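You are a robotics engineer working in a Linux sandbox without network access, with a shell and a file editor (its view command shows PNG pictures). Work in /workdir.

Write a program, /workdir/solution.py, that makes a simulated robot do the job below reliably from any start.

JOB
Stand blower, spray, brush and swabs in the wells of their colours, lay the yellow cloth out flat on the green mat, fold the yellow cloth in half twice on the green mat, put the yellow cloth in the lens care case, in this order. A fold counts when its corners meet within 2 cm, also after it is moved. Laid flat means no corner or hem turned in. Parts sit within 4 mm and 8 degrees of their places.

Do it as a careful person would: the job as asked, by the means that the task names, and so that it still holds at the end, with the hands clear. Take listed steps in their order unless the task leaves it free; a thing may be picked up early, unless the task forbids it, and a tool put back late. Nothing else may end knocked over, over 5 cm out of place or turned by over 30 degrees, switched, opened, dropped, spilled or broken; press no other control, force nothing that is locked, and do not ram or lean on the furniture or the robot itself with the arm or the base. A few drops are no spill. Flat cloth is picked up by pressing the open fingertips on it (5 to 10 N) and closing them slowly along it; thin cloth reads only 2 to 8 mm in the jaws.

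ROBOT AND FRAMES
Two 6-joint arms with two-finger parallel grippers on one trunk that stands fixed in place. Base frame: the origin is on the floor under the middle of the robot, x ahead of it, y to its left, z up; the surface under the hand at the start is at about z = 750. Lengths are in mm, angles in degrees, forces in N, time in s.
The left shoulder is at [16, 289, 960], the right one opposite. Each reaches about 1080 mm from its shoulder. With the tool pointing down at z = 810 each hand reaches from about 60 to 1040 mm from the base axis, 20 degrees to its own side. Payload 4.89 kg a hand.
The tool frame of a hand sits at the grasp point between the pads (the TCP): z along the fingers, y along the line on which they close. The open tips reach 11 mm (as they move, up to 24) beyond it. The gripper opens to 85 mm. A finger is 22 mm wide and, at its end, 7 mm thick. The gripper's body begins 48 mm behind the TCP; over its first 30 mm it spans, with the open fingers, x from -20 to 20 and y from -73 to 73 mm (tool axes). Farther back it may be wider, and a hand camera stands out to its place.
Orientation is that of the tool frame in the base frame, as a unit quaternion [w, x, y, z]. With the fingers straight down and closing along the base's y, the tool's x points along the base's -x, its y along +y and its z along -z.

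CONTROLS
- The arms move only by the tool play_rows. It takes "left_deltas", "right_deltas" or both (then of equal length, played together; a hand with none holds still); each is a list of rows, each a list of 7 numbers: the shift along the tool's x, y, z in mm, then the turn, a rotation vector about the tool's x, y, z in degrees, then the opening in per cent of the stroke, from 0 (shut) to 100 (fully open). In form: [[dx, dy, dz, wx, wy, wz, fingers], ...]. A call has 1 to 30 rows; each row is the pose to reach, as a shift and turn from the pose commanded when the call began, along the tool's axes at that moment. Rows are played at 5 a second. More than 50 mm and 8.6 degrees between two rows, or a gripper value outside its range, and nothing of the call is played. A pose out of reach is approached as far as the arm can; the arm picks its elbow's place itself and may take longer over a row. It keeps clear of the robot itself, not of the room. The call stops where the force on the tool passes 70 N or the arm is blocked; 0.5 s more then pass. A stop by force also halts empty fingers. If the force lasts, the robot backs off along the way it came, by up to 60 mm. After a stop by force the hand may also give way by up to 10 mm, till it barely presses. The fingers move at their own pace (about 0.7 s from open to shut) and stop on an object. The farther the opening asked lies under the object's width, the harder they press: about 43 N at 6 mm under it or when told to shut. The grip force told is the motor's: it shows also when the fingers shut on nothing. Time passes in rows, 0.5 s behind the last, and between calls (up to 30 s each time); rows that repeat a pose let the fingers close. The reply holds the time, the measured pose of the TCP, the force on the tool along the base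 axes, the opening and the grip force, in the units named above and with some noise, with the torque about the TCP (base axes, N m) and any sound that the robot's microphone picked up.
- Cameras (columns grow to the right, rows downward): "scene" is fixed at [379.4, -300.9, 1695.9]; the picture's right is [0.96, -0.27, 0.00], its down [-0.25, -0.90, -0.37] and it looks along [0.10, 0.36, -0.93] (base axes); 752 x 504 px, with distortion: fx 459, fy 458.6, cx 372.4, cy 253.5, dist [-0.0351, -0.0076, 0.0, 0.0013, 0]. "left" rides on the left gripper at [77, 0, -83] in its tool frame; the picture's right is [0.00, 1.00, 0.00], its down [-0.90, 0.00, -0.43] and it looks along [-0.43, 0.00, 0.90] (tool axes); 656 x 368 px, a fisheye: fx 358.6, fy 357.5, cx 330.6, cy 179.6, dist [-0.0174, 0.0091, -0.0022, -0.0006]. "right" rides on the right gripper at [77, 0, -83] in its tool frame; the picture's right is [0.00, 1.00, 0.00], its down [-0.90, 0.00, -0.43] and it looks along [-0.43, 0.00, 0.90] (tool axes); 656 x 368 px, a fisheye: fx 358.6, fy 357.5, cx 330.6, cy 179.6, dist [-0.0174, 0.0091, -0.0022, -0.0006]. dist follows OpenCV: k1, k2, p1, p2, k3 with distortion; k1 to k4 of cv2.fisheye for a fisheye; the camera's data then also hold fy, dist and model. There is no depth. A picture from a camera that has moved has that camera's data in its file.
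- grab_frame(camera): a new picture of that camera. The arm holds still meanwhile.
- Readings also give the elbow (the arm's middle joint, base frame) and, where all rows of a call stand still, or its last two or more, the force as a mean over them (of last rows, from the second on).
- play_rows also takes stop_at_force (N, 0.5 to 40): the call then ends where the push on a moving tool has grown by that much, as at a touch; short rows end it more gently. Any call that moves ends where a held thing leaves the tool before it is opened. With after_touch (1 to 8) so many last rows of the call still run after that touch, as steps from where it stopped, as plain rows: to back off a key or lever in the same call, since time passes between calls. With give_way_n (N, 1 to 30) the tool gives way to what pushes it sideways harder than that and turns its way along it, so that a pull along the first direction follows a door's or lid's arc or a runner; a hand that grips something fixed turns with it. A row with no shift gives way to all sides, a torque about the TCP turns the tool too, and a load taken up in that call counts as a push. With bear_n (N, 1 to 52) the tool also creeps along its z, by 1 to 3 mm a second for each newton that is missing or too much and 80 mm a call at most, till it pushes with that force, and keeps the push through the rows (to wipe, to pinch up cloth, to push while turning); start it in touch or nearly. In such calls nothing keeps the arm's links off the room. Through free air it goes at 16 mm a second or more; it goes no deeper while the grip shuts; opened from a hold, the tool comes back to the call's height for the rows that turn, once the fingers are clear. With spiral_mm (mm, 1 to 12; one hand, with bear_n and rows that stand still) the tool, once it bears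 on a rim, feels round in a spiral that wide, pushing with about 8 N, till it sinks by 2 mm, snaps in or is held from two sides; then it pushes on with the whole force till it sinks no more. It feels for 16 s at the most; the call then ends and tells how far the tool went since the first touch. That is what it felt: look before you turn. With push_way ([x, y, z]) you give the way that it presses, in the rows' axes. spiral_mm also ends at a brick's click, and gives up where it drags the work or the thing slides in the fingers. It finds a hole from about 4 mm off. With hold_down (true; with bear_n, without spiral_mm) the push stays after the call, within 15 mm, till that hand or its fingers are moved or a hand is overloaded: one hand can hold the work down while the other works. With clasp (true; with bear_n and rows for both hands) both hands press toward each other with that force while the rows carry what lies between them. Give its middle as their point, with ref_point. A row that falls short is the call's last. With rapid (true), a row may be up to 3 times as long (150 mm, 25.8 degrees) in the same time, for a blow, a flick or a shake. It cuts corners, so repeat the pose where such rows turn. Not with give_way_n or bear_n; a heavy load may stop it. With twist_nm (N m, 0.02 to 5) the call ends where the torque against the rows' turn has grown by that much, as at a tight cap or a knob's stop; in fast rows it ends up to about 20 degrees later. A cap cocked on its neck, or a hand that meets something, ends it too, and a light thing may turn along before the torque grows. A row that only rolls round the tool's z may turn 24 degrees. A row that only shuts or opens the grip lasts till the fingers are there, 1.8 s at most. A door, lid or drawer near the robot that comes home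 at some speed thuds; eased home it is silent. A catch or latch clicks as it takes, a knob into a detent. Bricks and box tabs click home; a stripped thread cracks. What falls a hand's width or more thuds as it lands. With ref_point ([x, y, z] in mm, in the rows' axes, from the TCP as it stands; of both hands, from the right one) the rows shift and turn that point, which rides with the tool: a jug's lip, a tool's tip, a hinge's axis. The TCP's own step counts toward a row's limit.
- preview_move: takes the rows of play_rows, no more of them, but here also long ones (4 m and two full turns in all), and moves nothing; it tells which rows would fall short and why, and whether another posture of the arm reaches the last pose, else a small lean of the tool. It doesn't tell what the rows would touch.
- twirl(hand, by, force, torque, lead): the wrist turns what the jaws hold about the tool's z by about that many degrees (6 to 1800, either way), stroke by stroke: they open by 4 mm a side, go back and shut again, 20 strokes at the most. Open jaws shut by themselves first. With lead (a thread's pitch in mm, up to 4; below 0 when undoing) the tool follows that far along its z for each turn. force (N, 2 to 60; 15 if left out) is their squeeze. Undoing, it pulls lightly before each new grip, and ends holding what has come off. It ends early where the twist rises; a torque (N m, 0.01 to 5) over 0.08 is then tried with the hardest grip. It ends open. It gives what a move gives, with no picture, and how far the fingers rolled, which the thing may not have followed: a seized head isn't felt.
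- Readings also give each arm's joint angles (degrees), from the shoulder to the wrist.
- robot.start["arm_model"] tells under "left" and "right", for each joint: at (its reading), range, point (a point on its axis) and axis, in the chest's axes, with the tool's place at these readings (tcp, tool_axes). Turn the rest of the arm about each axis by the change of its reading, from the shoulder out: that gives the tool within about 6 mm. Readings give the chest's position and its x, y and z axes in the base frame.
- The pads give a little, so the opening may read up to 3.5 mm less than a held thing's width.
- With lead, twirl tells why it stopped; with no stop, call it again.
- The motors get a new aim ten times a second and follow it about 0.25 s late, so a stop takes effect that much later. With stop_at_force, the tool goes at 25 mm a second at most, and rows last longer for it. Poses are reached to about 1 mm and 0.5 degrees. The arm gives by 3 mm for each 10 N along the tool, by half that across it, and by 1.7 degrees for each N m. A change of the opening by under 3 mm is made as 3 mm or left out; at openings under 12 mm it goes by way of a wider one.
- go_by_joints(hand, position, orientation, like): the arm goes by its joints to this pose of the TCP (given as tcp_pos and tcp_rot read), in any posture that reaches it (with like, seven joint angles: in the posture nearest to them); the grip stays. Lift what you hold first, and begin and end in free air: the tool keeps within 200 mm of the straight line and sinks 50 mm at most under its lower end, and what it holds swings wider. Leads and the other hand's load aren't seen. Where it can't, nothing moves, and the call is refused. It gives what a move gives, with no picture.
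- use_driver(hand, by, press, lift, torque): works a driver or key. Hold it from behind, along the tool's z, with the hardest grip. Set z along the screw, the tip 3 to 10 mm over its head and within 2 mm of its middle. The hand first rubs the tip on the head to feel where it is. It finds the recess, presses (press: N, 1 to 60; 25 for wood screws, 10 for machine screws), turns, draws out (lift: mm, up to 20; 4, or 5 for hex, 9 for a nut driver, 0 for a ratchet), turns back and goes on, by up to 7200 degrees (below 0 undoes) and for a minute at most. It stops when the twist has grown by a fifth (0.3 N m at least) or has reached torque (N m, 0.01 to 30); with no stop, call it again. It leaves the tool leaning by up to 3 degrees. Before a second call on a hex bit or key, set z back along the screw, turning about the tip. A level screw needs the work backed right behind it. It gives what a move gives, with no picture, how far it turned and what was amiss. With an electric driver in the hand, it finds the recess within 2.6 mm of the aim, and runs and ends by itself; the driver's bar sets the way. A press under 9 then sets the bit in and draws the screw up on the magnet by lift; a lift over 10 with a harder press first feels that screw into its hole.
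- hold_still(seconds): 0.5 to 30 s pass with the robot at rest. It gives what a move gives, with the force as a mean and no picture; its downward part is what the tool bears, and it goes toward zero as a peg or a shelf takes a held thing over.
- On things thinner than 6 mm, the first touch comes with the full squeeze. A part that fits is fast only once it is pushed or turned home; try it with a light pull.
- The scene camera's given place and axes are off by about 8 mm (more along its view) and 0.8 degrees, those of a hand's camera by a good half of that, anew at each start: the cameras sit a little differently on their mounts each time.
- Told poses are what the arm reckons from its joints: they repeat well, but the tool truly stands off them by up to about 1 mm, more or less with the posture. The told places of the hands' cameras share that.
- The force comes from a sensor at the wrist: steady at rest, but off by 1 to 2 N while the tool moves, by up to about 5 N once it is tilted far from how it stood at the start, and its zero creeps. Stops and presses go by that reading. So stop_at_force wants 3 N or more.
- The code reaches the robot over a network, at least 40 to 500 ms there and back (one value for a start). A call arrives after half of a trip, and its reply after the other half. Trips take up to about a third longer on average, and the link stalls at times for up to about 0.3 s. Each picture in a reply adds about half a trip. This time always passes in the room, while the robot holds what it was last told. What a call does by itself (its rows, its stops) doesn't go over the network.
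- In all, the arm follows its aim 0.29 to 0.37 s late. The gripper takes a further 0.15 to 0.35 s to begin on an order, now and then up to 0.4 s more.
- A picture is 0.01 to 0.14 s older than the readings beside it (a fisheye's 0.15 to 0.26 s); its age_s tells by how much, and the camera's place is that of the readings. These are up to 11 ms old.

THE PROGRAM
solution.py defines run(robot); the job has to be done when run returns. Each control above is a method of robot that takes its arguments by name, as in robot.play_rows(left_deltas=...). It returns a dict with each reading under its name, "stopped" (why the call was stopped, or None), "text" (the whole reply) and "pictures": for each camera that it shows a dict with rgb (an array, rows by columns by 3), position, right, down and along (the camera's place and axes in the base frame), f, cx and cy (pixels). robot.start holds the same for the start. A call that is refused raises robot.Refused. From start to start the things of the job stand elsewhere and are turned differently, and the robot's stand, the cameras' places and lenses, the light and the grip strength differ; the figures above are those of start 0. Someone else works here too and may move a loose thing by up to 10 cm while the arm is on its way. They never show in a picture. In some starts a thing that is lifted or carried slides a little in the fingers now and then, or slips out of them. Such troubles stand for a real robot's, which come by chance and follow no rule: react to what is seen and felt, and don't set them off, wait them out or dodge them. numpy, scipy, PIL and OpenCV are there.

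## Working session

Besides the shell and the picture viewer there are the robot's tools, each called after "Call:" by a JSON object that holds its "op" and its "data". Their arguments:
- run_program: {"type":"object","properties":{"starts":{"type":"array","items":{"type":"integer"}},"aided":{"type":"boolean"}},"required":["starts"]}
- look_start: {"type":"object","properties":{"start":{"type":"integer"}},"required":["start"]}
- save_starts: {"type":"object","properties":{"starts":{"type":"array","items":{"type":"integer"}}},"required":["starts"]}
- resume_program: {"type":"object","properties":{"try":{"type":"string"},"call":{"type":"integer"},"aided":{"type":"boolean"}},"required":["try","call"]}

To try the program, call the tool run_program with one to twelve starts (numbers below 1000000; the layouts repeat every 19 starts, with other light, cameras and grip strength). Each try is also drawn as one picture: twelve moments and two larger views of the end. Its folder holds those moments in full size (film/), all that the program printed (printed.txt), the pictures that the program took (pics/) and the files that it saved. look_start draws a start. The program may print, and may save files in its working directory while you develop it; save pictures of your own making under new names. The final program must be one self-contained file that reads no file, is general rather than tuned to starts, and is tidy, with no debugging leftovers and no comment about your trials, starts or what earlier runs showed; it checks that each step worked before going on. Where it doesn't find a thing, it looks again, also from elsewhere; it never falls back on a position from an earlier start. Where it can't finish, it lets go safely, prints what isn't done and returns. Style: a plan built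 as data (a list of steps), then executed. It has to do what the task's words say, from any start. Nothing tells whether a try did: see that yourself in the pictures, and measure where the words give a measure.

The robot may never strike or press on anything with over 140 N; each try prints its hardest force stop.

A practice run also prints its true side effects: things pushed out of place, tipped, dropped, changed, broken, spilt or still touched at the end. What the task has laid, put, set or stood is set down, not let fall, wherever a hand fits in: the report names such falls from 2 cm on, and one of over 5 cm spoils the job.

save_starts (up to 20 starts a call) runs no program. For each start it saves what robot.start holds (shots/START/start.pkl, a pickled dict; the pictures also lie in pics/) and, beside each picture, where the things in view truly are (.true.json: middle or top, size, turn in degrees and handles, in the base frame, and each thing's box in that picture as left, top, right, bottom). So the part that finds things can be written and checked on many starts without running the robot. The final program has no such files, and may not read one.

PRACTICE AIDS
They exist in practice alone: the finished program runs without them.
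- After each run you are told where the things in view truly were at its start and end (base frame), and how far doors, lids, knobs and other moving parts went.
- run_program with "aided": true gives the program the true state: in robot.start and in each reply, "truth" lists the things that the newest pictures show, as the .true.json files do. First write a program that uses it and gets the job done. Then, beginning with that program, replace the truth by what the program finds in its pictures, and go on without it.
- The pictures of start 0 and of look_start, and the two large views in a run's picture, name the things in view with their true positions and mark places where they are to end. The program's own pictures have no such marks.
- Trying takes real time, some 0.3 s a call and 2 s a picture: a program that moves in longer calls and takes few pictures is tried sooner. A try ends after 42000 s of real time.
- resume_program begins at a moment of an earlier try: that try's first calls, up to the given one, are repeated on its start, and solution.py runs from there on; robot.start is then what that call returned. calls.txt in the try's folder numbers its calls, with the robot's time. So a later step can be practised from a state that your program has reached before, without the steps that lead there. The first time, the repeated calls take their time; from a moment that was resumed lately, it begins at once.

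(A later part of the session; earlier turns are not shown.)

Call:
{"op": "run_program", "data": {"starts": [133,134,135,136,137,139,141,143,145,146,148,151], "aided": true}}

```text
start 133: the program ran to its end; ended at 482 s after 208 calls; force stops 0; side effects: none; picture: runs/023_start133/film.png
truly, at the start (base frame, mm): lens care case middle [581.0, 244.0, 766.0], turned -1.0 degrees; orange air blower middle [425.0, -238.0, 799.0], turned 104.0 degrees; blue spray bottle middle [510.0, -295.0, 791.0], turned 121.0 degrees; green lens brush middle [509.0, -173.0, 794.0], turned -173.0 degrees; purple swab tube middle [445.0, -330.0, 787.0], turned 134.0 degrees; yellow cloth middle [618.0, -223.0, 764.0], its own corners [[629.0, -134.0, 751.0], [566.0, -193.0, 751.0], [543.0, -328.0, 751.0], [720.0, -211.0, 751.0]], 39% lying open; green mat top [544.0, 60.0, 752.0], turned -90.0 degrees; lens care case top [580.0, 206.0, 757.0], turned -1.0 degrees; lens cap middle [783.0, -383.0, 822.0], turned -78.0 degrees; focus ring middle [792.0, -381.0, 822.0], turned to 20.0 degrees (shut 0.0, open 120.0); tilt foot middle [826.0, -306.0, 857.0], turned -78.0 degrees; rubber foot middle [880.0, -395.0, 868.0], turned -78.0 degrees; console power button middle [824.0, 107.0, 788.0], slid to -0.0 (shut 0.0, open 2.0); red video plug middle [568.0, -653.0, 756.0], turned 0.0 degrees; red video plug middle [526.0, -653.0, 756.0], turned 0.0 degrees; white power plug middle [483.0, -653.0, 755.0], turned 0.0 degrees
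truly, at the end (base frame, mm): lens care case middle [579.0, 351.0, 765.0], turned 0.0 degrees; orange air blower middle [511.0, 449.0, 804.0], turned -63.0 degrees; blue spray bottle middle [562.0, 448.0, 797.0], turned 130.0 degrees; green lens brush middle [607.0, 448.0, 799.0], turned -171.0 degrees; purple swab tube middle [651.0, 448.0, 792.0], turned 137.0 degrees; yellow cloth middle [618.0, -223.0, 764.0], its own corners [[629.0, -134.0, 751.0], [566.0, -193.0, 751.0], [543.0, -328.0, 751.0], [720.0, -211.0, 751.0]], 39% lying open; green mat top [544.0, 60.0, 752.0], turned -90.0 degrees; lens care case top [579.0, 313.0, 756.0], turned 0.0 degrees; white power plug middle [441.0, -653.0, 755.0], turned 0.0 degrees; white power plug middle [483.0, -653.0, 755.0], turned 0.0 degrees; red video plug middle [526.0, -653.0, 756.0], turned 0.0 degrees; remote control middle [770.0, 500.0, 759.0], turned -6.0 degrees; red video plug middle [568.0, -653.0, 756.0], turned 0.0 degrees; white power lead middle [462.0, -781.0, 753.0]; red video lead middle [547.0, -781.0, 753.0]
truly, parts that move: focus ring turns from 0 (shut) to 120 (open) degrees: 20 at the start, 20 to 20 on the way, 20 at the end; console power button slides from 0 (shut) to 2 (open) mm: -0 at the start, -0 to -0 on the way, -0 at the end
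trouble the brush does not stand in its well
exception

start 134: the program ran to its end; ended at 731 s after 334 calls; force stops 0; side effects: none; picture: runs/023_start134/film.png
truly, at the start (base frame, mm): lens care case middle [565.0, 177.0, 766.0], turned 69.0 degrees; orange air blower middle [445.0, -235.0, 799.0], turned 171.0 degrees; blue spray bottle middle [514.0, -249.0, 791.0], turned 105.0 degrees; green lens brush middle [437.0, -326.0, 794.0], turned -83.0 degrees; purple swab tube middle [509.0, -396.0, 787.0], turned -1.0 degrees; yellow cloth middle [639.0, -291.0, 763.0], its own corners [[627.0, -197.0, 751.0], [578.0, -267.0, 751.0], [566.0, -381.0, 751.0], [752.0, -284.0, 751.0]], 40% lying open; green mat top [544.0, 10.0, 752.0], turned -90.0 degrees; lens care case top [600.0, 164.0, 757.0], turned 69.0 degrees; lens cap middle [783.0, -433.0, 822.0], turned -78.0 degrees; focus ring middle [792.0, -431.0, 822.0], turned to 20.0 degrees (shut 0.0, open 120.0); red video plug middle [568.0, -703.0, 756.0], turned 0.0 degrees; tilt foot middle [826.0, -356.0, 857.0], turned -78.0 degrees; red video plug middle [526.0, -703.0, 756.0], turned 0.0 degrees; white power plug middle [483.0, -703.0, 755.0], turned 0.0 degrees; rubber foot middle [880.0, -445.0, 868.0], turned -78.0 degrees; white power plug middle [441.0, -703.0, 755.0], turned 0.0 degrees
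truly, at the end (base frame, mm): lens care case middle [564.0, 307.0, 765.0], turned 68.0 degrees; orange air blower middle [448.0, 280.0, 804.0], turned 101.0 degrees; blue spray bottle middle [466.0, 327.0, 797.0], turned 110.0 degrees; green lens brush middle [483.0, 369.0, 799.0], turned -99.0 degrees; purple swab tube middle [499.0, 409.0, 792.0], turned 11.0 degrees; yellow cloth middle [447.0, -4.0, 763.0], its own corners [[412.0, 113.0, 768.0], [464.0, -121.0, 753.0], [446.0, -125.0, 755.0], [407.0, 107.0, 754.0]], 31% lying open; green mat top [544.0, 10.0, 752.0], turned -90.0 degrees; lens care case top [599.0, 293.0, 756.0], turned 68.0 degrees; white power plug middle [441.0, -703.0, 755.0], turned 0.0 degrees; folded orange t-shirt middle [258.0, 740.0, 771.0], turned 1.0 degrees; folded orange t-shirt middle [255.0, 731.0, 750.0], turned -1.0 degrees; white power plug middle [483.0, -703.0, 755.0], turned 0.0 degrees; red video plug middle [526.0, -703.0, 756.0], turned 0.0 degrees; red video plug middle [568.0, -703.0, 756.0], turned 0.0 degrees; white power lead middle [462.0, -831.0, 753.0]
truly, parts that move: focus ring turns from 0 (shut) to 120 (open) degrees: 20 at the start, 20 to 20 on the way, 20 at the end; console power button slides from 0 (shut) to 2 (open) mm: -0 at the start, -0 to -0 on the way, -0 at the end
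trouble the swabs does not stand in its well
trouble the brush does not stand in its well
5 left

start 135: the program ran to its end; ended at 484 s after 215 calls; force stops 0; side effects: none; picture: runs/023_start135/film.png
truly, at the start (base frame, mm): lens care case middle [632.0, 308.0, 765.0], turned 0.0 degrees; orange air blower middle [570.0, -324.0, 799.0], turned -5.0 degrees; blue spray bottle middle [489.0, -293.0, 791.0], turned -83.0 degrees; green lens brush middle [546.0, -163.0, 794.0], turned 32.0 degrees; purple swab tube middle [628.0, -374.0, 787.0], turned 69.0 degrees; yellow cloth middle [674.0, -245.0, 764.0], its own corners [[681.0, -145.0, 751.0], [632.0, -225.0, 751.0], [621.0, -288.0, 782.0], [767.0, -212.0, 753.0]], 33% lying open; green mat top [594.0, 60.0, 752.0], turned -90.0 degrees; lens care case top [632.0, 270.0, 757.0], turned 0.0 degrees; lens cap middle [833.0, -383.0, 822.0], turned -78.0 degrees; focus ring middle [842.0, -381.0, 822.0], turned to 20.0 degrees (shut 0.0, open 120.0); tilt foot middle [876.0, -306.0, 857.0], turned -78.0 degrees; rubber foot middle [881.0, -172.0, 868.0], turned -78.0 degrees; rubber foot middle [930.0, -395.0, 868.0], turned -78.0 degrees; console power button middle [874.0, 107.0, 788.0], slid to -0.0 (shut 0.0, open 2.0); red video plug middle [576.0, -653.0, 756.0], turned 0.0 degrees; red video plug middle [618.0, -653.0, 756.0], turned 0.0 degrees
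truly, at the end (base frame, mm): lens care case middle [629.0, 354.0, 765.0], turned 1.0 degrees; orange air blower middle [560.0, 451.0, 804.0], turned -6.0 degrees; blue spray bottle middle [610.0, 451.0, 797.0], turned -82.0 degrees; green lens brush middle [655.0, 451.0, 799.0], turned -8.0 degrees; purple swab tube middle [700.0, 453.0, 792.0], turned 68.0 degrees; yellow cloth middle [674.0, -245.0, 764.0], its own corners [[681.0, -145.0, 751.0], [632.0, -225.0, 751.0], [621.0, -288.0, 782.0], [767.0, -212.0, 753.0]], 33% lying open; green mat top [594.0, 60.0, 752.0], turned -90.0 degrees; lens care case top [630.0, 316.0, 756.0], turned 1.0 degrees; remote control middle [820.0, 500.0, 759.0], turned -6.0 degrees; headphones middle [970.0, 715.0, 787.0], turned -95.0 degrees; white power plug middle [491.0, -653.0, 755.0], turned 0.0 degrees; white power plug middle [533.0, -653.0, 755.0], turned 0.0 degrees; microfibre cloth middle [1003.0, 498.0, 753.0], its own corners [[910.0, 595.0, 753.0], [904.0, 410.0, 753.0], [1090.0, 403.0, 753.0], [1096.0, 588.0, 753.0]], 100% lying open; red video plug middle [576.0, -653.0, 756.0], turned 0.0 degrees; red video plug middle [618.0, -653.0, 756.0], turned 0.0 degrees; white power lead middle [512.0, -781.0, 753.0]
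truly, parts that move: focus ring turns from 0 (shut) to 120 (open) degrees: 20 at the start, 20 to 20 on the way, 20 at the end; console power button slides from 0 (shut) to 2 (open) mm: -0 at the start, -0 to -0 on the way, -0 at the end
trouble the brush does not stand in its well
exception

start 136: the program ran to its end; ended at 921 s after 445 calls; force stops 0; side effects: none; picture: runs/023_start136/film.png
truly, at the start (base frame, mm): lens care case middle [794.0, 278.0, 765.0], turned 92.0 degrees; orange air blower middle [616.0, -124.0, 799.0], turned -109.0 degrees; blue spray bottle middle [660.0, -202.0, 791.0], turned -82.0 degrees; green lens brush middle [684.0, -360.0, 794.0], turned -44.0 degrees; purple swab tube middle [646.0, -422.0, 787.0], turned -69.0 degrees; yellow cloth middle [736.0, -294.0, 764.0], its own corners [[749.0, -208.0, 751.0], [680.0, -265.0, 751.0], [675.0, -355.0, 811.0], [849.0, -325.0, 752.0]], 36% lying open; green mat top [694.0, 60.0, 752.0], turned -90.0 degrees; lens care case top [831.0, 280.0, 756.0], turned 92.0 degrees; lens cap middle [933.0, -383.0, 822.0], turned -78.0 degrees; focus ring middle [942.0, -381.0, 822.0], turned to 20.0 degrees (shut 0.0, open 120.0); tilt foot middle [976.0, -306.0, 857.0], turned -78.0 degrees; rubber foot middle [981.0, -172.0, 868.0], turned -78.0 degrees; white power plug middle [633.0, -653.0, 755.0], turned 0.0 degrees; red video plug middle [676.0, -653.0, 756.0], turned 0.0 degrees; white power plug middle [591.0, -653.0, 755.0], turned 0.0 degrees; rubber foot middle [1030.0, -395.0, 868.0], turned -78.0 degrees
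truly, at the end (base frame, mm): lens care case middle [791.0, 321.0, 765.0], turned 93.0 degrees; orange air blower middle [697.0, 250.0, 806.0], turned -111.0 degrees; blue spray bottle middle [694.0, 299.0, 798.0], turned -132.0 degrees; green lens brush middle [692.0, 344.0, 800.0], turned -29.0 degrees; purple swab tube middle [690.0, 388.0, 792.0], turned -66.0 degrees; yellow cloth middle [614.0, 38.0, 756.0], its own corners [[535.0, 143.0, 755.0], [589.0, -87.0, 753.0], [593.0, -91.0, 759.0], [545.0, 141.0, 762.0]], 49% lying open; green mat top [694.0, 60.0, 752.0], turned -90.0 degrees; lens care case top [829.0, 322.0, 756.0], turned 93.0 degrees; folded orange t-shirt middle [408.0, 790.0, 771.0], turned 1.0 degrees; folded orange t-shirt middle [405.0, 781.0, 750.0], turned -1.0 degrees; white power plug middle [591.0, -653.0, 755.0], turned 0.0 degrees; brown spares box right lid wing middle [125.0, 706.0, 741.0], turned to 0.0 degrees (shut 90.0, open 0.0); white power plug middle [633.0, -653.0, 755.0], turned 0.0 degrees; brown spares box lid flap middle [221.0, 805.0, 741.0], turned to 0.0 degrees (shut 90.0, open 0.0)
truly, parts that move: focus ring turns from 0 (shut) to 120 (open) degrees: 20 at the start, 20 to 20 on the way, 20 at the end; brown spares box lid flap turns from 90 (shut) to 0 (open) degrees: 0 at the start, 0 to 0 on the way, 0 at the end; brown spares box right lid wing turns from 90 (shut) to 0 (open) degrees: 0 at the start, 0 to 0 on the way, 0 at the end; console power button slides from 0 (shut) to 2 (open) mm: -0 at the start, -0 to -0 on the way, -0 at the end
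trouble the brush does not stand in its well
trouble the yellow cloth does not lie flat
5 left

start 137: the program ran to its end; ended at 372 s after 155 calls; force stops 0; side effects: none; picture: runs/023_start137/film.png
truly, at the start (base frame, mm): lens care case middle [523.0, 428.0, 764.0], turned 93.0 degrees; orange air blower middle [439.0, -151.0, 799.0], turned -53.0 degrees; blue spray bottle middle [507.0, -338.0, 791.0], turned -77.0 degrees; green lens brush middle [398.0, -89.0, 794.0], turned 117.0 degrees; purple swab tube middle [481.0, -261.0, 787.0], turned 85.0 degrees; yellow cloth middle [589.0, -212.0, 765.0], its own corners [[587.0, -122.0, 751.0], [534.0, -188.0, 751.0], [537.0, -277.0, 759.0], [685.0, -175.0, 753.0]], 35% lying open; green mat top [494.0, 110.0, 752.0], turned -90.0 degrees; lens care case top [560.0, 430.0, 755.0], turned 93.0 degrees; tilt foot middle [776.0, -256.0, 857.0], turned -78.0 degrees; rubber foot middle [830.0, -345.0, 868.0], turned -78.0 degrees; lens cap middle [733.0, -333.0, 822.0], turned -78.0 degrees; focus ring middle [742.0, -331.0, 822.0], turned to 20.0 degrees (shut 0.0, open 120.0); rubber foot middle [781.0, -122.0, 868.0], turned -78.0 degrees; console power button middle [774.0, 157.0, 788.0], slid to -0.0 (shut 0.0, open 2.0); projector middle [867.0, -220.0, 810.0], turned -78.0 degrees; games console middle [908.0, 265.0, 777.0], turned -90.0 degrees
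truly, at the end (base frame, mm): lens care case middle [520.0, 427.0, 764.0], turned 93.0 degrees; orange air blower middle [425.0, 354.0, 804.0], turned -42.0 degrees; blue spray bottle middle [422.0, 405.0, 796.0], turned -61.0 degrees; green lens brush middle [421.0, 450.0, 799.0], turned 117.0 degrees; purple swab tube middle [418.0, 494.0, 792.0], turned 83.0 degrees; yellow cloth middle [589.0, -212.0, 765.0], its own corners [[587.0, -122.0, 751.0], [534.0, -188.0, 751.0], [537.0, -277.0, 759.0], [685.0, -175.0, 753.0]], 35% lying open; green mat top [494.0, 110.0, 752.0], turned -90.0 degrees; lens care case top [557.0, 428.0, 755.0], turned 93.0 degrees; white power plug middle [391.0, -603.0, 755.0], turned 0.0 degrees; white power plug middle [433.0, -603.0, 755.0], turned 0.0 degrees; red video plug middle [476.0, -603.0, 756.0], turned 0.0 degrees; red video plug middle [518.0, -603.0, 756.0], turned 0.0 degrees; white power lead middle [412.0, -731.0, 753.0]; red video lead middle [497.0, -731.0, 753.0]
truly, parts that move: focus ring turns from 0 (shut) to 120 (open) degrees: 20 at the start, 20 to 20 on the way, 20 at the end; console power button slides from 0 (shut) to 2 (open) mm: -0 at the start, -0 to -0 on the way, -0 at the end
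trouble the brush does not stand in its well
exception

start 139: the program ran to its end; ended at 991 s after 460 calls; force stops 0; side effects: none; picture: runs/023_start139/film.png
truly, at the start (base frame, mm): lens care case middle [779.0, 188.0, 766.0], turned -112.0 degrees; orange air blower middle [614.0, -219.0, 799.0], turned 144.0 degrees; blue spray bottle middle [587.0, -313.0, 791.0], turned 30.0 degrees; green lens brush middle [746.0, -441.0, 794.0], turned 32.0 degrees; purple swab tube middle [692.0, -414.0, 787.0], turned -162.0 degrees; yellow cloth middle [755.0, -268.0, 765.0], its own corners [[762.0, -189.0, 751.0], [713.0, -253.0, 751.0], [686.0, -376.0, 751.0], [854.0, -251.0, 751.0]], 39% lying open; green mat top [694.0, 10.0, 752.0], turned -90.0 degrees; lens care case top [744.0, 202.0, 757.0], turned -112.0 degrees
truly, at the end (base frame, mm): lens care case middle [799.0, 292.0, 765.0], turned -114.0 degrees; orange air blower middle [741.0, 347.0, 780.0], turned -100.0 degrees; blue spray bottle middle [896.0, 269.0, 797.0], turned 93.0 degrees; green lens brush middle [878.0, 228.0, 800.0], turned 26.0 degrees; purple swab tube middle [860.0, 188.0, 794.0], turned -167.0 degrees; yellow cloth middle [755.0, -268.0, 765.0], its own corners [[762.0, -189.0, 751.0], [713.0, -253.0, 751.0], [686.0, -376.0, 751.0], [854.0, -251.0, 751.0]], 39% lying open; green mat top [694.0, 10.0, 752.0], turned -90.0 degrees; lens care case top [765.0, 307.0, 756.0], turned -114.0 degrees; remote control middle [920.0, 450.0, 759.0], turned -6.0 degrees; games console middle [1108.0, 165.0, 777.0], turned -90.0 degrees; microfibre cloth middle [1103.0, 448.0, 753.0], its own corners [[1010.0, 545.0, 753.0], [1004.0, 360.0, 753.0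], [1190.0, 353.0, 753.0], [1196.0, 538.0, 753.0]], 100% lying open; console power button middle [974.0, 57.0, 788.0], slid to -0.0 (shut 0.0, open 2.0); headphones middle [1070.0, 665.0, 787.0], turned -95.0 degrees; white power plug middle [591.0, -703.0, 755.0], turned 0.0 degrees; console video plug middle [1260.0, 81.0, 786.0], turned 90.0 degrees; white power plug middle [633.0, -703.0, 755.0], turned 0.0 degrees
truly, parts that move: brown spares box right lid wing turns from 90 (shut) to 0 (open) degrees: 0 at the start, 0 to 0 on the way, 0 at the end; focus ring turns from 0 (shut) to 120 (open) degrees: 20 at the start, 20 to 20 on the way, 20 at the end; console power button slides from 0 (shut) to 2 (open) mm: -0 at the start, -0 to -0 on the way, -0 at the end; brown spares box lid flap turns from 90 (shut) to 0 (open) degrees: 0 at the start, 0 to 0 on the way, 0 at the end; brown spares box lid turns from 90 (shut) to 0 (open) degrees: -0 at the start, -0 to -0 on the way, -0 at the end; hub power knob turns from 0 (shut) to 90 (open) degrees: 0 at the start, 0 to 0 on the way, 0 at the end; outer pliers handle turns from 0 (shut) to 172 (open) degrees: -0 at the start, -0 to -0 on the way, -0 at the end; inner pliers handle turns from 0 (shut) to 172 (open) degrees: -0 at the start, -0 to -0 on the way, -0 at the end
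trouble the blower does not stand in its well
trouble the brush does not stand in its well
exception

start 141: the program ran to its end; ended at 347 s after 183 calls; force stops 0; side effects: none; picture: runs/023_start141/film.png
truly, at the start (base frame, mm): lens care case middle [535.0, 241.0, 766.0], turned 98.0 degrees; orange air blower middle [434.0, -193.0, 799.0], turned -11.0 degrees; blue spray bottle middle [387.0, -275.0, 791.0], turned -33.0 degrees; green lens brush middle [414.0, -354.0, 794.0], turned 131.0 degrees; purple swab tube middle [521.0, -438.0, 787.0], turned 177.0 degrees; yellow cloth middle [576.0, -239.0, 766.0], its own corners [[583.0, -146.0, 751.0], [531.0, -217.0, 751.0], [508.0, -351.0, 751.0], [670.0, -214.0, 754.0]], 37% lying open; green mat top [494.0, 60.0, 752.0], turned -90.0 degrees; lens care case top [572.0, 246.0, 757.0], turned 98.0 degrees; lens cap middle [733.0, -383.0, 822.0], turned -78.0 degrees; focus ring middle [742.0, -381.0, 822.0], turned to 20.0 degrees (shut 0.0, open 120.0); rubber foot middle [830.0, -395.0, 868.0], turned -78.0 degrees; tilt foot middle [776.0, -306.0, 857.0], turned -78.0 degrees; red video plug middle [518.0, -653.0, 756.0], turned 0.0 degrees; red video plug middle [476.0, -653.0, 756.0], turned 0.0 degrees; cross-head screwdriver middle [825.0, -686.0, 761.0], turned 85.0 degrees; white power plug middle [433.0, -653.0, 755.0], turned 0.0 degrees
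truly, at the end (base frame, mm): lens care case middle [535.0, 329.0, 765.0], turned 98.0 degrees; orange air blower middle [447.0, 248.0, 806.0], turned -6.0 degrees; blue spray bottle middle [441.0, 299.0, 798.0], turned 175.0 degrees; green lens brush middle [434.0, 342.0, 800.0], turned 130.0 degrees; purple swab tube middle [428.0, 386.0, 792.0], turned 174.0 degrees; yellow cloth middle [576.0, -239.0, 766.0], its own corners [[583.0, -146.0, 751.0], [531.0, -217.0, 751.0], [508.0, -351.0, 751.0], [670.0, -214.0, 754.0]], 37% lying open; green mat top [494.0, 60.0, 752.0], turned -90.0 degrees; lens care case top [572.0, 334.0, 756.0], turned 98.0 degrees; white power plug middle [391.0, -653.0, 755.0], turned 0.0 degrees; white power plug middle [433.0, -653.0, 755.0], turned 0.0 degrees; red video plug middle [476.0, -653.0, 756.0], turned 0.0 degrees; red video plug middle [518.0, -653.0, 756.0], turned 0.0 degrees; white power lead middle [412.0, -781.0, 753.0]; red video lead middle [497.0, -781.0, 753.0]
truly, parts that move: focus ring turns from 0 (shut) to 120 (open) degrees: 20 at the start, 20 to 20 on the way, 20 at the end; console power button slides from 0 (shut) to 2 (open) mm: -0 at the start, -0 to -0 on the way, -0 at the end
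trouble the brush does not stand in its well
exception

start 143: the program ran to its end; ended at 633 s after 260 calls; force stops 0; side effects: none; picture: runs/023_start143/film.png
truly, at the start (base frame, mm): lens care case middle [677.0, 358.0, 764.0], turned -167.0 degrees; orange air blower middle [550.0, -219.0, 799.0], turned -122.0 degrees; blue spray bottle middle [656.0, -496.0, 791.0], turned -118.0 degrees; green lens brush middle [639.0, -185.0, 794.0], turned -177.0 degrees; purple swab tube middle [548.0, -328.0, 787.0], turned 178.0 degrees; yellow cloth middle [724.0, -309.0, 765.0], its own corners [[720.0, -208.0, 751.0], [664.0, -280.0, 751.0], [680.0, -420.0, 780.0], [819.0, -265.0, 754.0]], 38% lying open; green mat top [644.0, 10.0, 752.0], turned -90.0 degrees; lens care case top [668.0, 395.0, 755.0], turned -167.0 degrees; console power button middle [924.0, 57.0, 788.0], slid to -0.0 (shut 0.0, open 2.0)
truly, at the end (base frame, mm): lens care case middle [676.0, 360.0, 764.0], turned -167.0 degrees; orange air blower middle [765.0, 279.0, 804.0], turned -88.0 degrees; blue spray bottle middle [716.0, 268.0, 796.0], turned -118.0 degrees; green lens brush middle [672.0, 258.0, 799.0], turned 142.0 degrees; purple swab tube middle [630.0, 249.0, 792.0], turned -173.0 degrees; yellow cloth middle [724.0, -309.0, 765.0], its own corners [[720.0, -208.0, 751.0], [664.0, -280.0, 751.0], [680.0, -420.0, 780.0], [819.0, -265.0, 754.0]], 38% lying open; green mat top [644.0, 10.0, 752.0], turned -90.0 degrees; lens care case top [668.0, 396.0, 755.0], turned -167.0 degrees; games console middle [1058.0, 165.0, 777.0], turned -90.0 degrees; remote control middle [870.0, 450.0, 759.0], turned -6.0 degrees; white power plug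 middle [541.0, -703.0, 755.0], turned 0.0 degrees; white power plug middle [583.0, -703.0, 755.0], turned 0.0 degrees; rubber foot middle [931.0, -222.0, 868.0], turned -78.0 degrees; red video plug middle [626.0, -703.0, 756.0], turned 0.0 degrees; dust filter middle [1015.0, -175.0, 817.0], turned -78.0 degrees
truly, parts that move: console power button slides from 0 (shut) to 2 (open) mm: -0 at the start, -0 to -0 on the way, -0 at the end; brown spares box lid flap turns from 90 (shut) to 0 (open) degrees: 0 at the start, 0 to 0 on the way, 0 at the end; brown spares box right lid wing turns from 90 (shut) to 0 (open) degrees: 0 at the start, 0 to 0 on the way, 0 at the end; focus ring turns from 0 (shut) to 120 (open) degrees: 20 at the start, 20 to 20 on the way, 20 at the end
trouble the brush does not stand in its well
exception

start 145: the program ran to its end; ended at 448 s after 211 calls; force stops 0; side effects: none; picture: runs/023_start145/film.png
truly, at the start (base frame, mm): lens care case middle [568.0, 440.0, 764.0], turned 29.0 degrees; orange air blower middle [442.0, -82.0, 799.0], turned 28.0 degrees; blue spray bottle middle [467.0, -241.0, 791.0], turned 10.0 degrees; green lens brush middle [458.0, -306.0, 794.0], turned 118.0 degrees; purple swab tube middle [526.0, -274.0, 787.0], turned 155.0 degrees; yellow cloth middle [633.0, -184.0, 764.0], its own corners [[625.0, -79.0, 751.0], [574.0, -158.0, 751.0], [568.0, -264.0, 781.0], [713.0, -185.0, 751.0]], 34% lying open; green mat top [544.0, 110.0, 752.0], turned -90.0 degrees; lens care case top [587.0, 407.0, 755.0], turned 29.0 degrees; tilt foot middle [826.0, -256.0, 857.0], turned -78.0 degrees; lens cap middle [783.0, -333.0, 822.0], turned -78.0 degrees; focus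 ring middle [792.0, -331.0, 822.0], turned to 20.0 degrees (shut 0.0, open 120.0); rubber foot middle [831.0, -122.0, 868.0], turned -78.0 degrees; rubber foot middle [880.0, -345.0, 868.0], turned -78.0 degrees; console power button middle [824.0, 157.0, 788.0], slid to -0.0 (shut 0.0, open 2.0); projector middle [917.0, -220.0, 810.0], turned -78.0 degrees; remote control middle [770.0, 550.0, 759.0], turned -6.0 degrees
truly, at the end (base frame, mm): lens care case middle [568.0, 440.0, 764.0], turned 29.0 degrees; orange air blower middle [460.0, 493.0, 804.0], turned 28.0 degrees; blue spray bottle middle [503.0, 516.0, 796.0], turned 23.0 degrees; green lens brush middle [543.0, 538.0, 799.0], turned 120.0 degrees; purple swab tube middle [582.0, 560.0, 792.0], turned 151.0 degrees; yellow cloth middle [633.0, -184.0, 764.0], its own corners [[625.0, -79.0, 751.0], [574.0, -158.0, 751.0], [568.0, -264.0, 781.0], [713.0, -185.0, 751.0]], 34% lying open; green mat top [544.0, 110.0, 752.0], turned -90.0 degrees; lens care case top [586.0, 407.0, 755.0], turned 29.0 degrees; white power plug middle [441.0, -603.0, 755.0], turned 0.0 degrees; white power plug middle [483.0, -603.0, 755.0], turned 0.0 degrees; remote control middle [770.0, 550.0, 759.0], turned -6.0 degrees; red video plug middle [526.0, -603.0, 756.0], turned 0.0 degrees; folded orange t-shirt middle [258.0, 840.0, 771.0], turned 1.0 degrees; folded orange t-shirt middle [255.0, 831.0, 750.0], turned -1.0 degrees; red video plug middle [568.0, -603.0, 756.0], turned 0.0 degrees; white power lead middle [462.0, -731.0, 753.0]
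truly, parts that move: focus ring turns from 0 (shut) to 120 (open) degrees: 20 at the start, 20 to 20 on the way, 20 at the end; console power button slides from 0 (shut) to 2 (open) mm: -0 at the start, -0 to -0 on the way, -0 at the end
trouble the brush does not stand in its well
trouble the swabs does not stand in its well
exception

start 146: the program ran to its end; ended at 689 s after 328 calls; force stops 0; side effects: lk swabs on the floor; picture: runs/023_start146/film.png
truly, at the start (base frame, mm): lens care case middle [686.0, 236.0, 766.0], turned 17.0 degrees; orange air blower middle [633.0, -134.0, 799.0], turned -4.0 degrees; blue spray bottle middle [664.0, -414.0, 791.0], turned -11.0 degrees; green lens brush middle [640.0, -336.0, 794.0], turned 91.0 degrees; purple swab tube middle [512.0, -217.0, 787.0], turned 13.0 degrees; yellow cloth middle [704.0, -283.0, 767.0], its own corners [[706.0, -197.0, 751.0], [660.0, -270.0, 751.0], [655.0, -398.0, 754.0], [789.0, -246.0, 752.0]], 34% lying open; green mat top [644.0, 60.0, 752.0], turned -90.0 degrees; lens care case top [697.0, 200.0, 757.0], turned 17.0 degrees; console power button middle [924.0, 107.0, 788.0], slid to -0.0 (shut 0.0, open 2.0); remote control middle [870.0, 500.0, 759.0], turned -6.0 degrees
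truly, at the end (base frame, mm): lens care case middle [684.0, 378.0, 765.0], turned 18.0 degrees; orange air blower middle [588.0, 449.0, 804.0], turned -4.0 degrees; blue spray bottle middle [636.0, 466.0, 797.0], turned 47.0 degrees; green lens brush middle [679.0, 478.0, 799.0], turned 97.0 degrees; purple swab tube middle [287.0, 122.0, 14.0], turned 111.0 degrees; yellow cloth middle [719.0, -283.0, 762.0], its own corners [[703.0, -184.0, 751.0], [659.0, -264.0, 751.0], [683.0, -401.0, 751.0], [829.0, -262.0, 753.0]], 37% lying open; green mat top [644.0, 60.0, 752.0], turned -90.0 degrees; lens care case top [696.0, 342.0, 756.0], turned 18.0 degrees; remote control middle [870.0, 500.0, 759.0], turned -6.0 degrees; white power plug middle [541.0, -653.0, 755.0], turned 0.0 degrees; headphones middle [1020.0, 715.0, 787.0], turned -95.0 degrees; folded orange t-shirt middle [358.0, 790.0, 771.0], turned 1.0 degrees; white power plug middle [583.0, -653.0, 755.0], turned 0.0 degrees; folded orange t-shirt middle [355.0, 781.0, 750.0], turned -1.0 degrees; red video plug middle [626.0, -653.0, 756.0], turned 0.0 degrees; microfibre cloth middle [1053.0, 498.0, 753.0], its own corners [[960.0, 595.0, 753.0], [954.0, 410.0, 753.0], [1140.0, 403.0, 753.0], [1146.0, 588.0, 753.0]], 100% lying open
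truly, parts that move: console power button slides from 0 (shut) to 2 (open) mm: -0 at the start, -0 to -0 on the way, -0 at the end; focus ring turns from 0 (shut) to 120 (open) degrees: 20 at the start, 20 to 20 on the way, 20 at the end; brown spares box lid flap turns from 90 (shut) to 0 (open) degrees: 0 at the start, 0 to 0 on the way, 0 at the end; brown spares box right lid wing turns from 90 (shut) to 0 (open) degrees: 0 at the start, 0 to 0 on the way, 0 at the end
trouble the brush does not stand in its well
trouble the swabs does not stand in its well
exception

start 148: the program ran to its end; ended at 440 s after 163 calls; force stops 0; side effects: none; picture: runs/023_start148/film.png
truly, at the start (base frame, mm): lens care case middle [517.0, 356.0, 764.0], turned 20.0 degrees; orange air blower middle [426.0, -242.0, 799.0], turned -129.0 degrees; blue spray bottle middle [417.0, -390.0, 791.0], turned 133.0 degrees; green lens brush middle [384.0, -331.0, 794.0], turned -175.0 degrees; purple swab tube middle [484.0, -167.0, 787.0], turned 22.0 degrees; yellow cloth middle [567.0, -329.0, 764.0], its own corners [[554.0, -232.0, 751.0], [510.0, -308.0, 751.0], [509.0, -442.0, 751.0], [653.0, -320.0, 751.0]], 39% lying open; green mat top [494.0, 10.0, 752.0], turned -90.0 degrees; lens care case top [529.0, 320.0, 755.0], turned 20.0 degrees; tilt foot middle [776.0, -356.0, 857.0], turned -78.0 degrees; lens cap middle [733.0, -433.0, 822.0], turned -78.0 degrees; focus ring middle [742.0, -431.0, 822.0], turned to 20.0 degrees (shut 0.0, open 120.0); rubber foot middle [781.0, -222.0, 868.0], turned -78.0 degrees; rubber foot middle [830.0, -445.0, 868.0], turned -78.0 degrees; console power button middle [774.0, 57.0, 788.0], slid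 to -0.0 (shut 0.0, open 2.0); projector middle [867.0, -320.0, 810.0], turned -78.0 degrees; remote control middle [720.0, 450.0, 759.0], turned -6.0 degrees
truly, at the end (base frame, mm): lens care case middle [510.0, 367.0, 764.0], turned 22.0 degrees; orange air blower middle [411.0, 434.0, 804.0], turned -128.0 degrees; blue spray bottle middle [458.0, 452.0, 796.0], turned -178.0 degrees; green lens brush middle [500.0, 468.0, 799.0], turned -165.0 degrees; purple swab tube middle [540.0, 485.0, 792.0], turned 32.0 degrees; yellow cloth middle [567.0, -329.0, 764.0], its own corners [[554.0, -232.0, 751.0], [510.0, -308.0, 751.0], [509.0, -442.0, 751.0], [653.0, -320.0, 751.0]], 39% lying open; green mat top [494.0, 10.0, 752.0], turned -90.0 degrees; lens care case top [524.0, 332.0, 755.0], turned 22.0 degrees; remote control middle [720.0, 450.0, 759.0], turned -6.0 degrees; white power plug middle [391.0, -703.0, 755.0], turned 0.0 degrees; white power plug middle [433.0, -703.0, 755.0], turned 0.0 degrees; folded orange t-shirt middle [208.0, 740.0, 771.0], turned 1.0 degrees; red video plug middle [476.0, -703.0, 756.0], turned 0.0 degrees; folded orange t-shirt middle [205.0, 731.0, 750.0], turned -1.0 degrees; red video plug middle [518.0, -703.0, 756.0], turned 0.0 degrees; headphones middle [870.0, 665.0, 787.0], turned -95.0 degrees
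truly, parts that move: focus ring turns from 0 (shut) to 120 (open) degrees: 20 at the start, 20 to 20 on the way, 20 at the end; console power button slides from 0 (shut) to 2 (open) mm: -0 at the start, -0 to -0 on the way, -0 at the end
trouble the brush does not stand in its well
exception

start 151: the program ran to its end; ended at 967 s after 451 calls; force stops 0; side effects: none; picture: runs/023_start151/film.png
truly, at the start (base frame, mm): lens care case middle [513.0, 549.0, 764.0], turned 167.0 degrees; orange air blower middle [489.0, -273.0, 799.0], turned 163.0 degrees; blue spray bottle middle [579.0, -292.0, 791.0], turned 11.0 degrees; green lens brush middle [493.0, -43.0, 794.0], turned 140.0 degrees; purple swab tube middle [403.0, -245.0, 787.0], turned -176.0 degrees; yellow cloth middle [576.0, -195.0, 773.0], its own corners [[574.0, -117.0, 751.0], [551.0, -200.0, 751.0], [545.0, -308.0, 780.0], [663.0, -168.0, 752.0]], 29% lying open; green mat top [494.0, 160.0, 752.0], turned -90.0 degrees; lens care case top [521.0, 585.0, 755.0], turned 167.0 degrees; remote control middle [720.0, 600.0, 759.0], turned -6.0 degrees; rubber foot middle [781.0, -72.0, 868.0], turned -78.0 degrees; tilt foot middle [776.0, -206.0, 857.0], turned -77.0 degrees; console power button middle [774.0, 207.0, 788.0], slid to -0.0 (shut 0.0, open 2.0); lens cap middle [733.0, -283.0, 822.0], turned -78.0 degrees; focus ring middle [742.0, -281.0, 822.0], turned to 20.0 degrees (shut 0.0, open 120.0); games console middle [908.0, 315.0, 777.0], turned -90.0 degrees; rubber foot middle [830.0, -295.0, 868.0], turned -78.0 degrees
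truly, at the end (base frame, mm): lens care case middle [513.0, 549.0, 764.0], turned 167.0 degrees; orange air blower middle [557.0, 438.0, 804.0], turned 100.0 degrees; blue spray bottle middle [508.0, 449.0, 796.0], turned 15.0 degrees; green lens brush middle [455.0, 576.0, 766.0], turned -45.0 degrees; purple swab tube middle [422.0, 469.0, 792.0], turned -177.0 degrees; yellow cloth middle [566.0, -162.0, 765.0], its own corners [[541.0, -88.0, 751.0], [544.0, -177.0, 751.0], [530.0, -238.0, 773.0], [667.0, -127.0, 752.0]], 28% lying open; green mat top [494.0, 160.0, 752.0], turned -90.0 degrees; lens care case top [521.0, 585.0, 755.0], turned 167.0 degrees; white power plug middle [391.0, -553.0, 755.0], turned 0.0 degrees; white power plug middle [433.0, -553.0, 755.0], turned 0.0 degrees; red video plug middle [476.0, -553.0, 756.0], turned 0.0 degrees; red video plug middle [518.0, -553.0, 756.0], turned 0.0 degrees; white power lead middle [412.0, -681.0, 753.0]; red video lead middle [497.0, -681.0, 753.0]; console power button middle [774.0, 207.0, 788.0], slid to -0.0 (shut 0.0, open 2.0); remote control middle [720.0, 600.0, 759.0], turned -6.0 degrees
truly, parts that move: console power button slides from 0 (shut) to 2 (open) mm: -0 at the start, -0 to -0 on the way, -0 at the end; focus ring turns from 0 (shut) to 120 (open) degrees: 20 at the start, 20 to 20 on the way, 20 at the end; hub power knob turns from 0 (shut) to 90 (open) degrees: 0 at the start, 0 to 0 on the way, 0 at the end
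trouble the brush does not stand in its well
exception
```

```bash
cd /workdir; for s in 133 135 137 139 141 143 145 146 148 151; do echo == $s; tail -8 runs/023_start$s/log.txt | cut -c1-200 | tail -7; done 2>&1 | head -60; grep -hE 'stands' runs/023_start*/log.txt | awk '{print $4,$5,$NF}' | sort | awk '{a[$1]=a[$1]" "$2"/"$3} END{for(k in a) print k, a[k]}' | cut -c1-1500
```

```text
== 133
    f(b)
    ~^^^
  File "solution.py", line 1324, in check_items
    bench.stood.remove(item)
    ~~~~~~~~~~~~~~~~~~^^^^^^
ValueError: list.remove(x): x not in list

== 135
    f(b)
    ~^^^
  File "solution.py", line 1324, in check_items
    bench.stood.remove(item)
    ~~~~~~~~~~~~~~~~~~^^^^^^
ValueError: list.remove(x): x not in list

== 137
    f(b)
    ~^^^
  File "solution.py", line 1324, in check_items
    bench.stood.remove(item)
    ~~~~~~~~~~~~~~~~~~^^^^^^
ValueError: list.remove(x): x not in list

== 139
    f(b)
    ~^^^
  File "solution.py", line 1324, in check_items
    bench.stood.remove(item)
    ~~~~~~~~~~~~~~~~~~^^^^^^
ValueError: list.remove(x): x not in list

== 141
    f(b)
    ~^^^
  File "solution.py", line 1324, in check_items
    bench.stood.remove(item)
    ~~~~~~~~~~~~~~~~~~^^^^^^
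ValueError: list.remove(x): x not in list

== 143
    f(b)
    ~^^^
  File "solution.py", line 1324, in check_items
    bench.stood.remove(item)
    ~~~~~~~~~~~~~~~~~~^^^^^^
ValueError: list.remove(x): x not in list

== 145
    f(b)
    ~^^^
  File "solution.py", line 1324, in check_items
    bench.stood.remove(item)
    ~~~~~~~~~~~~~~~~~~^^^^^^
ValueError: list.remove(x): x not in list

== 146
    f(b)
    ~^^^
  File "solution.py", line 1324, in check_items
swabs  0.18/0.96 0.19/0.98 0.23/0.78 0.23/0.84 0.23/0.85 0.24/0.68 0.3/0.98 0.32/0.86 0.35/0.98 0.37/0.98 0.37/0.98 0.4/0.98 0.42/0.48 0.51/0.97 0.53/0.96 0.53/0.98 0.64/0.72 0.77/0.83 0.82/0.42 0.84/0.95 0.84/0.96 0.91/0.95 0.97/0.76 1.01/0.97 1.02/0.48 1.04/0.92 1.16/0.73 1.18/0.45 1.21/0.93 1.21/0.94 1.23/0.94 1.28/0.92 1.29/0.94 1.34/0.96 1.52/0.9 1.57/0.96 1.67/0.93 1.67/0.95 1.68/0.93 1.77/0.96 1.81/0.96 1.83/0.91 1.85/0.95 1.98/0.86 18.47/0.75 18.57/0.7 2.07/0.86 2.11/0.92 2.29/0.93 2.32/0.92 2.43/0.92
spray  0.17/0.97 0.22/0.98 0.28/0.96 0.29/0.81 0.31/0.97 0.34/0.86 0.34/0.96 0.37/0.96 0.42/0.89 0.42/0.97 0.48/0.91 0.51/0.96 0.54/0.81 0.54/0.92 0.57/0.97 0.72/0.89 0.73/0.96 0.74/0.76 0.75/0.96 0.78/0.77 0.78/0.82 0.8/0.85 0.8/0.9 0.88/0.61 0.9/0.92 0.96/0.92 0.97/0.83 1.1/0.88 1.13/0.95 1.14/0.91 1.19/0.8 1.19/0.9 1.2/0.82 1.24/0.92 1.35/0.92 1.39/0.89 1.43/0.82 1.46/0.82 1.49/0.9 1.51/0.77 1.54/0.88 1.56/0.88 1.56/0.9 1.63/0.88 1.64/0.9 1.65/0.81 1.66/0.85 1.68/0.78 1.8/0.83 1.82/0.74 1.82/0.89 1.83/0.84 1.84/0.8 2.12/0.88 2.13/0.85 2.13/0.86 2.22/0.85 2.53/0.8 3.34/0.81
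blower  0.0/0.0 0.0/0.0 0.0/0.0 0.05/0.89 0.09/0.94 0.16/0.82 0.19/0.86 0.2/0.88 0.32/0.9 0.34/0.9 0.35/0.81 0.35/0.93 0.38/0.89 0.42/0.89 0.42/0.93 0.43/0.91 0.45/0.94 0.46/0.93 0.46/0.93 0.48/0.91 0.51/0.87 0.55/0.87 0.56/0.86 0.56/0.94 0.57/0.84 0.58/0.83 0.58/0.85 0.58/0.94 0.58/0.95 0.59/0.93 0.63/0.78 0.65/0.94 0.76/0.94 0.8/0.91 0.84/0.93 0.85/0.93 0.87/0.8 0.9/0.8 0.94/0.84 0.98/0.89 1.01/0.9 1.1/0.93 1.14/0.93 1.16/0.85 1.25/0.82 1.3/0.8 1.41/0.84 1.43/0.84 1.61/0.91 1.66/0.86 1.69/0.83 1.71/0.88 1.97/0.9 2.13/0.84 2.32/0.85 2.35/0.67 2.4/0.85 2.65/0.82 3.93/0.59
brush  0.0/0.0 0.0/0.0 0.0/0.0 0.0/0.0 0.0/0.0 0.0/0.0 0.0/0.0 0.0/0.0 0.0/0.0 0.0/0.0 0.0/0.0 0.0/0.0 0.0/0.0 0.0/0.0 0.0/0.0 0.0/0.0 0.0/0.0 0.0/0.0 0.0/0.0 0.0/0.0 0.0/0.0 0.0/0.0 0.0/0.0 0.0/0.0 0.0/0.0 0.0/0.0 0.0/0.0 0.0/0.0 0.0/0.0 0.0/0.0 0.0/0.0 0.04/0.27 0.17/0.93 0.19/0.83 0.3/0.86 0.34/0.94 0.47/0.89 0.61/0.27 0.66/0.91 0.74/0.87 0.8/0.91 0.8/0.92 0.81/0.86 0.88/0.85 0.9/0.39 0.94/0.91 0.99/0.33 1.0/0.94 1.05/0.25 1.21/0.53 1.21/0.79 1.25/0.82 1.3/0.3 1.35/0.94 1.43/0.81 1.57/0.39 1.61/0.94 1.71/0.93 1.79/0.89 1.8/0.82 1.82/0.38 1.93/0.83 1.97/0.84 2.11/0.94 2.4/0.92 2.48/0.9 2.62/0.29 2.63/0.86 2.66/0.89 2.76/0.85 2.77/0.34 2.85/0.27 25.52/0.68 25.55/0.74 25.84/0.69 26.59/0.71 28.48/0.67 3.28/0.91 3.42/0.9 3.51/0.83 3.89/0.84 3.95/0.88 32.26/0.73 4.47/0.33 4.54/0.88 4.63/0.85 4.81/0.51 4.97/0.86 5.09/0.31 5.45/0.88 7.81/0.32 9.55/0.43
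```

```bash
cd /workdir; for s in 133 134 135 136 137 139 141 143 145 146 148 151; do echo "== $s $(grep -E '^\[' runs/023_start$s/log.txt | tail -1 | cut -d' ' -f1,2)"; done; grep -E 'stands|slid|depth|TOPP|SIGHT|fits|TROUBLE|MISHAP|DONE|spiral|cloth gap' runs/023_start141/log.txt | cut -c1-220
```

```text
== 133 [208 481.7|1582]
== 134 [334 731.3|3426]
== 135 [215 483.6|1603]
== 136 [445 921.3|4845]
== 137 [155 370.8|1189]
== 139 [460 990.4|3004]
== 141 [183 346.7|1164]
== 143 [260 631.7|1930]
== 145 [211 447.3|1436]
== 146 [328 688.5|2303]
== 148 [163 439.2|1499]
== 151 [451 966.5|3218]
[11 12.9|96] DONE look over the table
[14 38.6|155] stands blower 0.38 [0.47 0.21] 0.89
[16 40.3|160] stands blower 0.42 [-0.15  0.11] 0.89
[21 50.9|192] slid blower 1 0.77
[23 55.8|207] depth 15.0
[27 61.6|225] stands blower 1.61 [0.15 0.36] 0.91
[27 61.6|225] DONE stand the blower in its well
[29 65.7|235] stands spray 1.63 [ 1.86 -0.05] 0.88
[31 67.2|240] stands spray 0.34 [ 1.01 -0.08] 0.86
[38 82.7|280] TOPPLED spray mat
[49 101.4|327] fits [(0.94, 0.92, array([419.,  35., 769.]), array([ 0.72, -0.69, -0.01])), (0.94, 0.93, array([418.,  35., 771.]), array([ 0.72, -0.69, -0.04])), (1.25, 0.96, array([460.,  -4., 767.]), array([-0.73,  0.
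[49 101.4|327] SIGHT Sight(foot=array([459.85,  -3.85, 767.24]), axis=array([-0.73,  0.68,  0.06])) 86.61
[60 127.8|410] fits [(1.23, 0.95, array([395.,  22., 768.]), array([1.  , 0.  , 0.01])), (1.23, 0.95, array([395.,  22., 768.]), array([1.  , 0.  , 0.01])), (1.0, 0.95, array([450.,  22., 769.]), array([-1.  ,  0.  , -0.
[60 127.8|410] SIGHT Sight(foot=array([394.7 ,  21.58, 768.06]), axis=array([1.  , 0.  , 0.01])) 89.47
[70 152.1|491] stands spray 0.42 [0.34 0.15] 0.97
[72 153.8|500] stands spray 0.22 [0.17 0.06] 0.98
[77 163.2|541] slid spray -1 0.96
[79 168.1|565] depth 16.9
[83 173.7|587] stands spray 1.2 [ 0.44 -0.28] 0.82
[83 173.7|587] DONE stand the spray in its well
[85 178.2|602] stands brush 1.79 [0.17 0.52] 0.89
[87 179.7|609] stands brush 2.11 [-0.33  0.2 ] 0.94
[92 192.4|656] slid brush -1 0.96
[94 197.2|681] depth 15.4
[98 203.0|703] stands brush 0.0 [0. 0.] 0.0
[100 206.2|716] stands brush 0.0 [0. 0.] 0.0
[142 273.3|945] TROUBLE the brush does not stand in its well
[142 273.3|945] DONE stand the brush in its well
[145 280.0|960] stands swabs 0.4 [ 0.07 -0.61] 0.98
[147 281.7|965] stands swabs 0.18 [-0.05 -0.31] 0.96
[153 295.2|1002] slid swabs 0 0.99
[155 300.0|1017] depth 15.8
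[159 305.2|1028] stands swabs 0.32 [0.09 0.21] 0.86
[159 305.2|1028] DONE stand the swabs in its well
[177 337.1|1129] DONE make room on the mat
[179 341.2|1143] stands blower 2.65 [-0.73  0.96] 0.82
[179 341.2|1143] stands spray 0.54 [0.11 0.21] 0.81
[179 341.2|1143] stands brush 1.3 [0.27 0.22] 0.3
[181 343.6|1152] stands brush 0.04 [ 0.02 -0.01] 0.27
[183 346.7|1164] stands brush 2.85 [ 0.09 -0.22] 0.27
```

```bash
cd /workdir; cat dev/mont.py dev/it.py dev/crop.py dev/cz.py; ls runs/023_start141 | head -100 | tr '\n' ' '
```

```text
import sys,glob,cv2,numpy as np,pickle,os
def rd(f):
    if f.endswith('.pkl'): return pickle.load(open(f,'rb'))['pic']['rgb'][:,:,::-1].copy()
    return cv2.imread(f)
def mont(files,out='/tmp/m.jpg',cols=3,w=656):
    ims=[]
    for f in files:
        im=rd(f) if isinstance(f,str) else f
        im=cv2.resize(im,(w,int(im.shape[0]*w/im.shape[1])),interpolation=cv2.INTER_AREA if w<im.shape[1] else cv2.INTER_CUBIC)
        if isinstance(f,str): cv2.putText(im,os.path.basename(f)[:-4],(4,16),0,.55,(255,255,255),2)
        ims.append(im)
    rows=[]
    for i in range(0,len(ims),cols):
        r=ims[i:i+cols];h=max(a.shape[0] for a in r);R=np.zeros((h,w*cols,3),np.uint8)
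        for j,a in enumerate(r):R[:a.shape[0],j*w:(j+1)*w]=a
        rows.append(R)
    cv2.imwrite(out,np.vstack(rows),[1,90])
if __name__=='__main__':
    mont(sys.argv[3:],cols=int(sys.argv[1]),w=int(sys.argv[2]))
# it.py RUN START [from to]: per view, true place of the held/nearest item relative to the hand
import pickle,glob,sys,numpy as np,os
run,s=sys.argv[1:3]; lo,hi=(int(sys.argv[3]),int(sys.argv[4])) if len(sys.argv)>3 else (0,9999)
names={'orange air blower':(-68,98.3),'blue spray bottle':(-18,98.3),'green lens brush':(27,98.3),'purple swab tube':(71,98.3)}
for f in sorted(glob.glob(f'/workdir/runs/{run}_start{s}/v*.pkl')):
    n=int(os.path.basename(f)[1:].split('_')[0])
    if not lo<=n<=hi: continue
    d=pickle.load(open(f,'rb')); cam=f.split('_')[-1][:-4]
    if cam=='scene' or not d['truth']: continue
    pos=d['aim'][cam][0]
    T={t['name']:t for t in d['truth'] if 'centre' in t}
    out=f"{n} {cam[0]} {pos.round().astype(int).tolist()} y{d['aim'][cam][1]:.0f} w{d['gap']:.1f}"
    c=T.get('lens care case')
    if c: out+=f" case {c['centre'][:2]} {c['yaw']:.0f}"
    for k in names:
        if k in T and (np.linalg.norm(np.array(T[k]['centre'])[:2]-pos[:2])<35 or T[k]['tilt']>6):
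            out+=f" | {k.split()[1]} d{(np.array(T[k]['centre'])-pos).round().astype(int).tolist()} t{T[k]['tilt']} z{T[k]['foot_top_z']}"
    print(out)
# crop.py COLS files: finger region of hand pictures (pkl)
import sys,pickle,cv2,numpy as np
ims=[]
for f in sys.argv[2:]:
    im=pickle.load(open(f,'rb'))['pic']['rgb'][130:368,210:450].copy(); im=cv2.resize(im,None,fx=1.25,fy=1.25); cv2.putText(im,f.split('/')[-2][:3]+' '+f.split('/')[-1][:4],(3,14),0,.5,(255,255,255),1); ims.append(im)
c=int(sys.argv[1]); ims+=[ims[0]*0]*(-len(ims)%c)
cv2.imwrite('/tmp/m.jpg',np.vstack([np.hstack(ims[i:i+c]) for i in range(0,len(ims),c)])[...,::-1])
# cz.py COLS HALF STEP run:start:from:to | files : contrast-stretched top views with true corners (z in label)
import sys; sys.path.insert(0,'/workdir/dev')
from cm import *
def tile2(f,half,step):
    d=pickle.load(open(f,'rb')); v=View(d['pic'],d['mount'],d['gap'])
    t=[x for x in (d['truth'] or []) if x['name']=='yellow cloth']
    p=Plan(v,[600,0],500,754,4.0); c=p.xy[largest_patch(is_colour(p.rgb,'yellow'))].mean(0)
    p=Plan(v,c,half,754,step); y=is_colour(p.rgb,'yellow'); g=p.rgb[...,1].astype(float); m=np.median(g[y]); s=np.clip(150+(g/m-1)*420,0,255)
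    im=np.where(y[...,None],np.dstack([s,s,s*0.6]),p.rgb*0.45).astype(np.uint8)
    im=np.ascontiguousarray(im[::-1,::-1]); n=len(im)-1
    px=lambda q:(int(n-(q[1]-p.origin[1])/step),int(n-(q[0]-p.origin[0])/step))
    if t:
        for k,q in enumerate(t[0]['own_corners']):
            q2=v.on_level(v.project(np.array([q],float)),754)[0]
            cv2.circle(im,px(q2),2,(255,0,0),-1); cv2.putText(im,f'{q[2]-753:.0f}',(px(q2)[0]+3,px(q2)[1]-3),0,0.4,(0,255,255),1)
    cv2.putText(im,f.split('/')[-2][4:]+' '+f.split('/')[-1][:4]+(' %.2f top %d'%(t[0]['lies_open'],t[0]['top_z']-753) if t else ''),(4,12),0,0.42,(255,255,255),1)
    return im
if __name__=='__main__':
    cols,half,step=int(sys.argv[1]),float(sys.argv[2]),float(sys.argv[3]); fs=[]
    for a in sys.argv[4:]:
        if ':' in a:
            r,s,*k=a.split(':'); f=seen_files(r,s); fs+=f[int(k[0]):(int(k[1]) if len(k)>1 and k[1] else None)] if k else f
        else: fs.append(a)
    sheet([tile2(f,half,step) for f in fs],cols)
calls.txt film film.png log.txt pics printed.txt solution.py state_0.pkl state_1.pkl state_2.pkl state_3.pkl state_4.pkl state_5.pkl v014_right.pkl v016_right.pkl v021_right.pkl v027_right.pkl v029_right.pkl v031_right.pkl v040_scene.pkl v042_left.pkl v044_right.pkl v047_left.pkl v049_left.pkl v058_left.pkl v060_left.pkl v070_right.pkl v072_right.pkl v077_right.pkl v083_right.pkl v085_right.pkl v087_right.pkl v092_right.pkl v098_right.pkl v100_right.pkl v102_scene.pkl v104_left.pkl v106_right.pkl v108_scene.pkl v110_left.pkl v112_right.pkl v114_scene.pkl v116_left.pkl v118_right.pkl v120_scene.pkl v122_left.pkl v124_right.pkl v126_scene.pkl v128_left.pkl v130_right.pkl v132_scene.pkl v134_left.pkl v136_right.pkl v138_scene.pkl v140_left.pkl v142_right.pkl v145_right.pkl v147_right.pkl v153_right.pkl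 v159_right.pkl v162_left.pkl v164_left.pkl v165_scene.pkl v167_left.pkl v177_left.pkl v179_left.pkl v181_left.pkl v183_left.pkl 
```

```bash
cd /workdir; python dev/mont.py 2 656 runs/023_start141/v098_right.pkl runs/023_start141/v100_right.pkl runs/023_start141/v179_left.pkl runs/023_start141/v181_left.pkl
```

```text
(no output)
```

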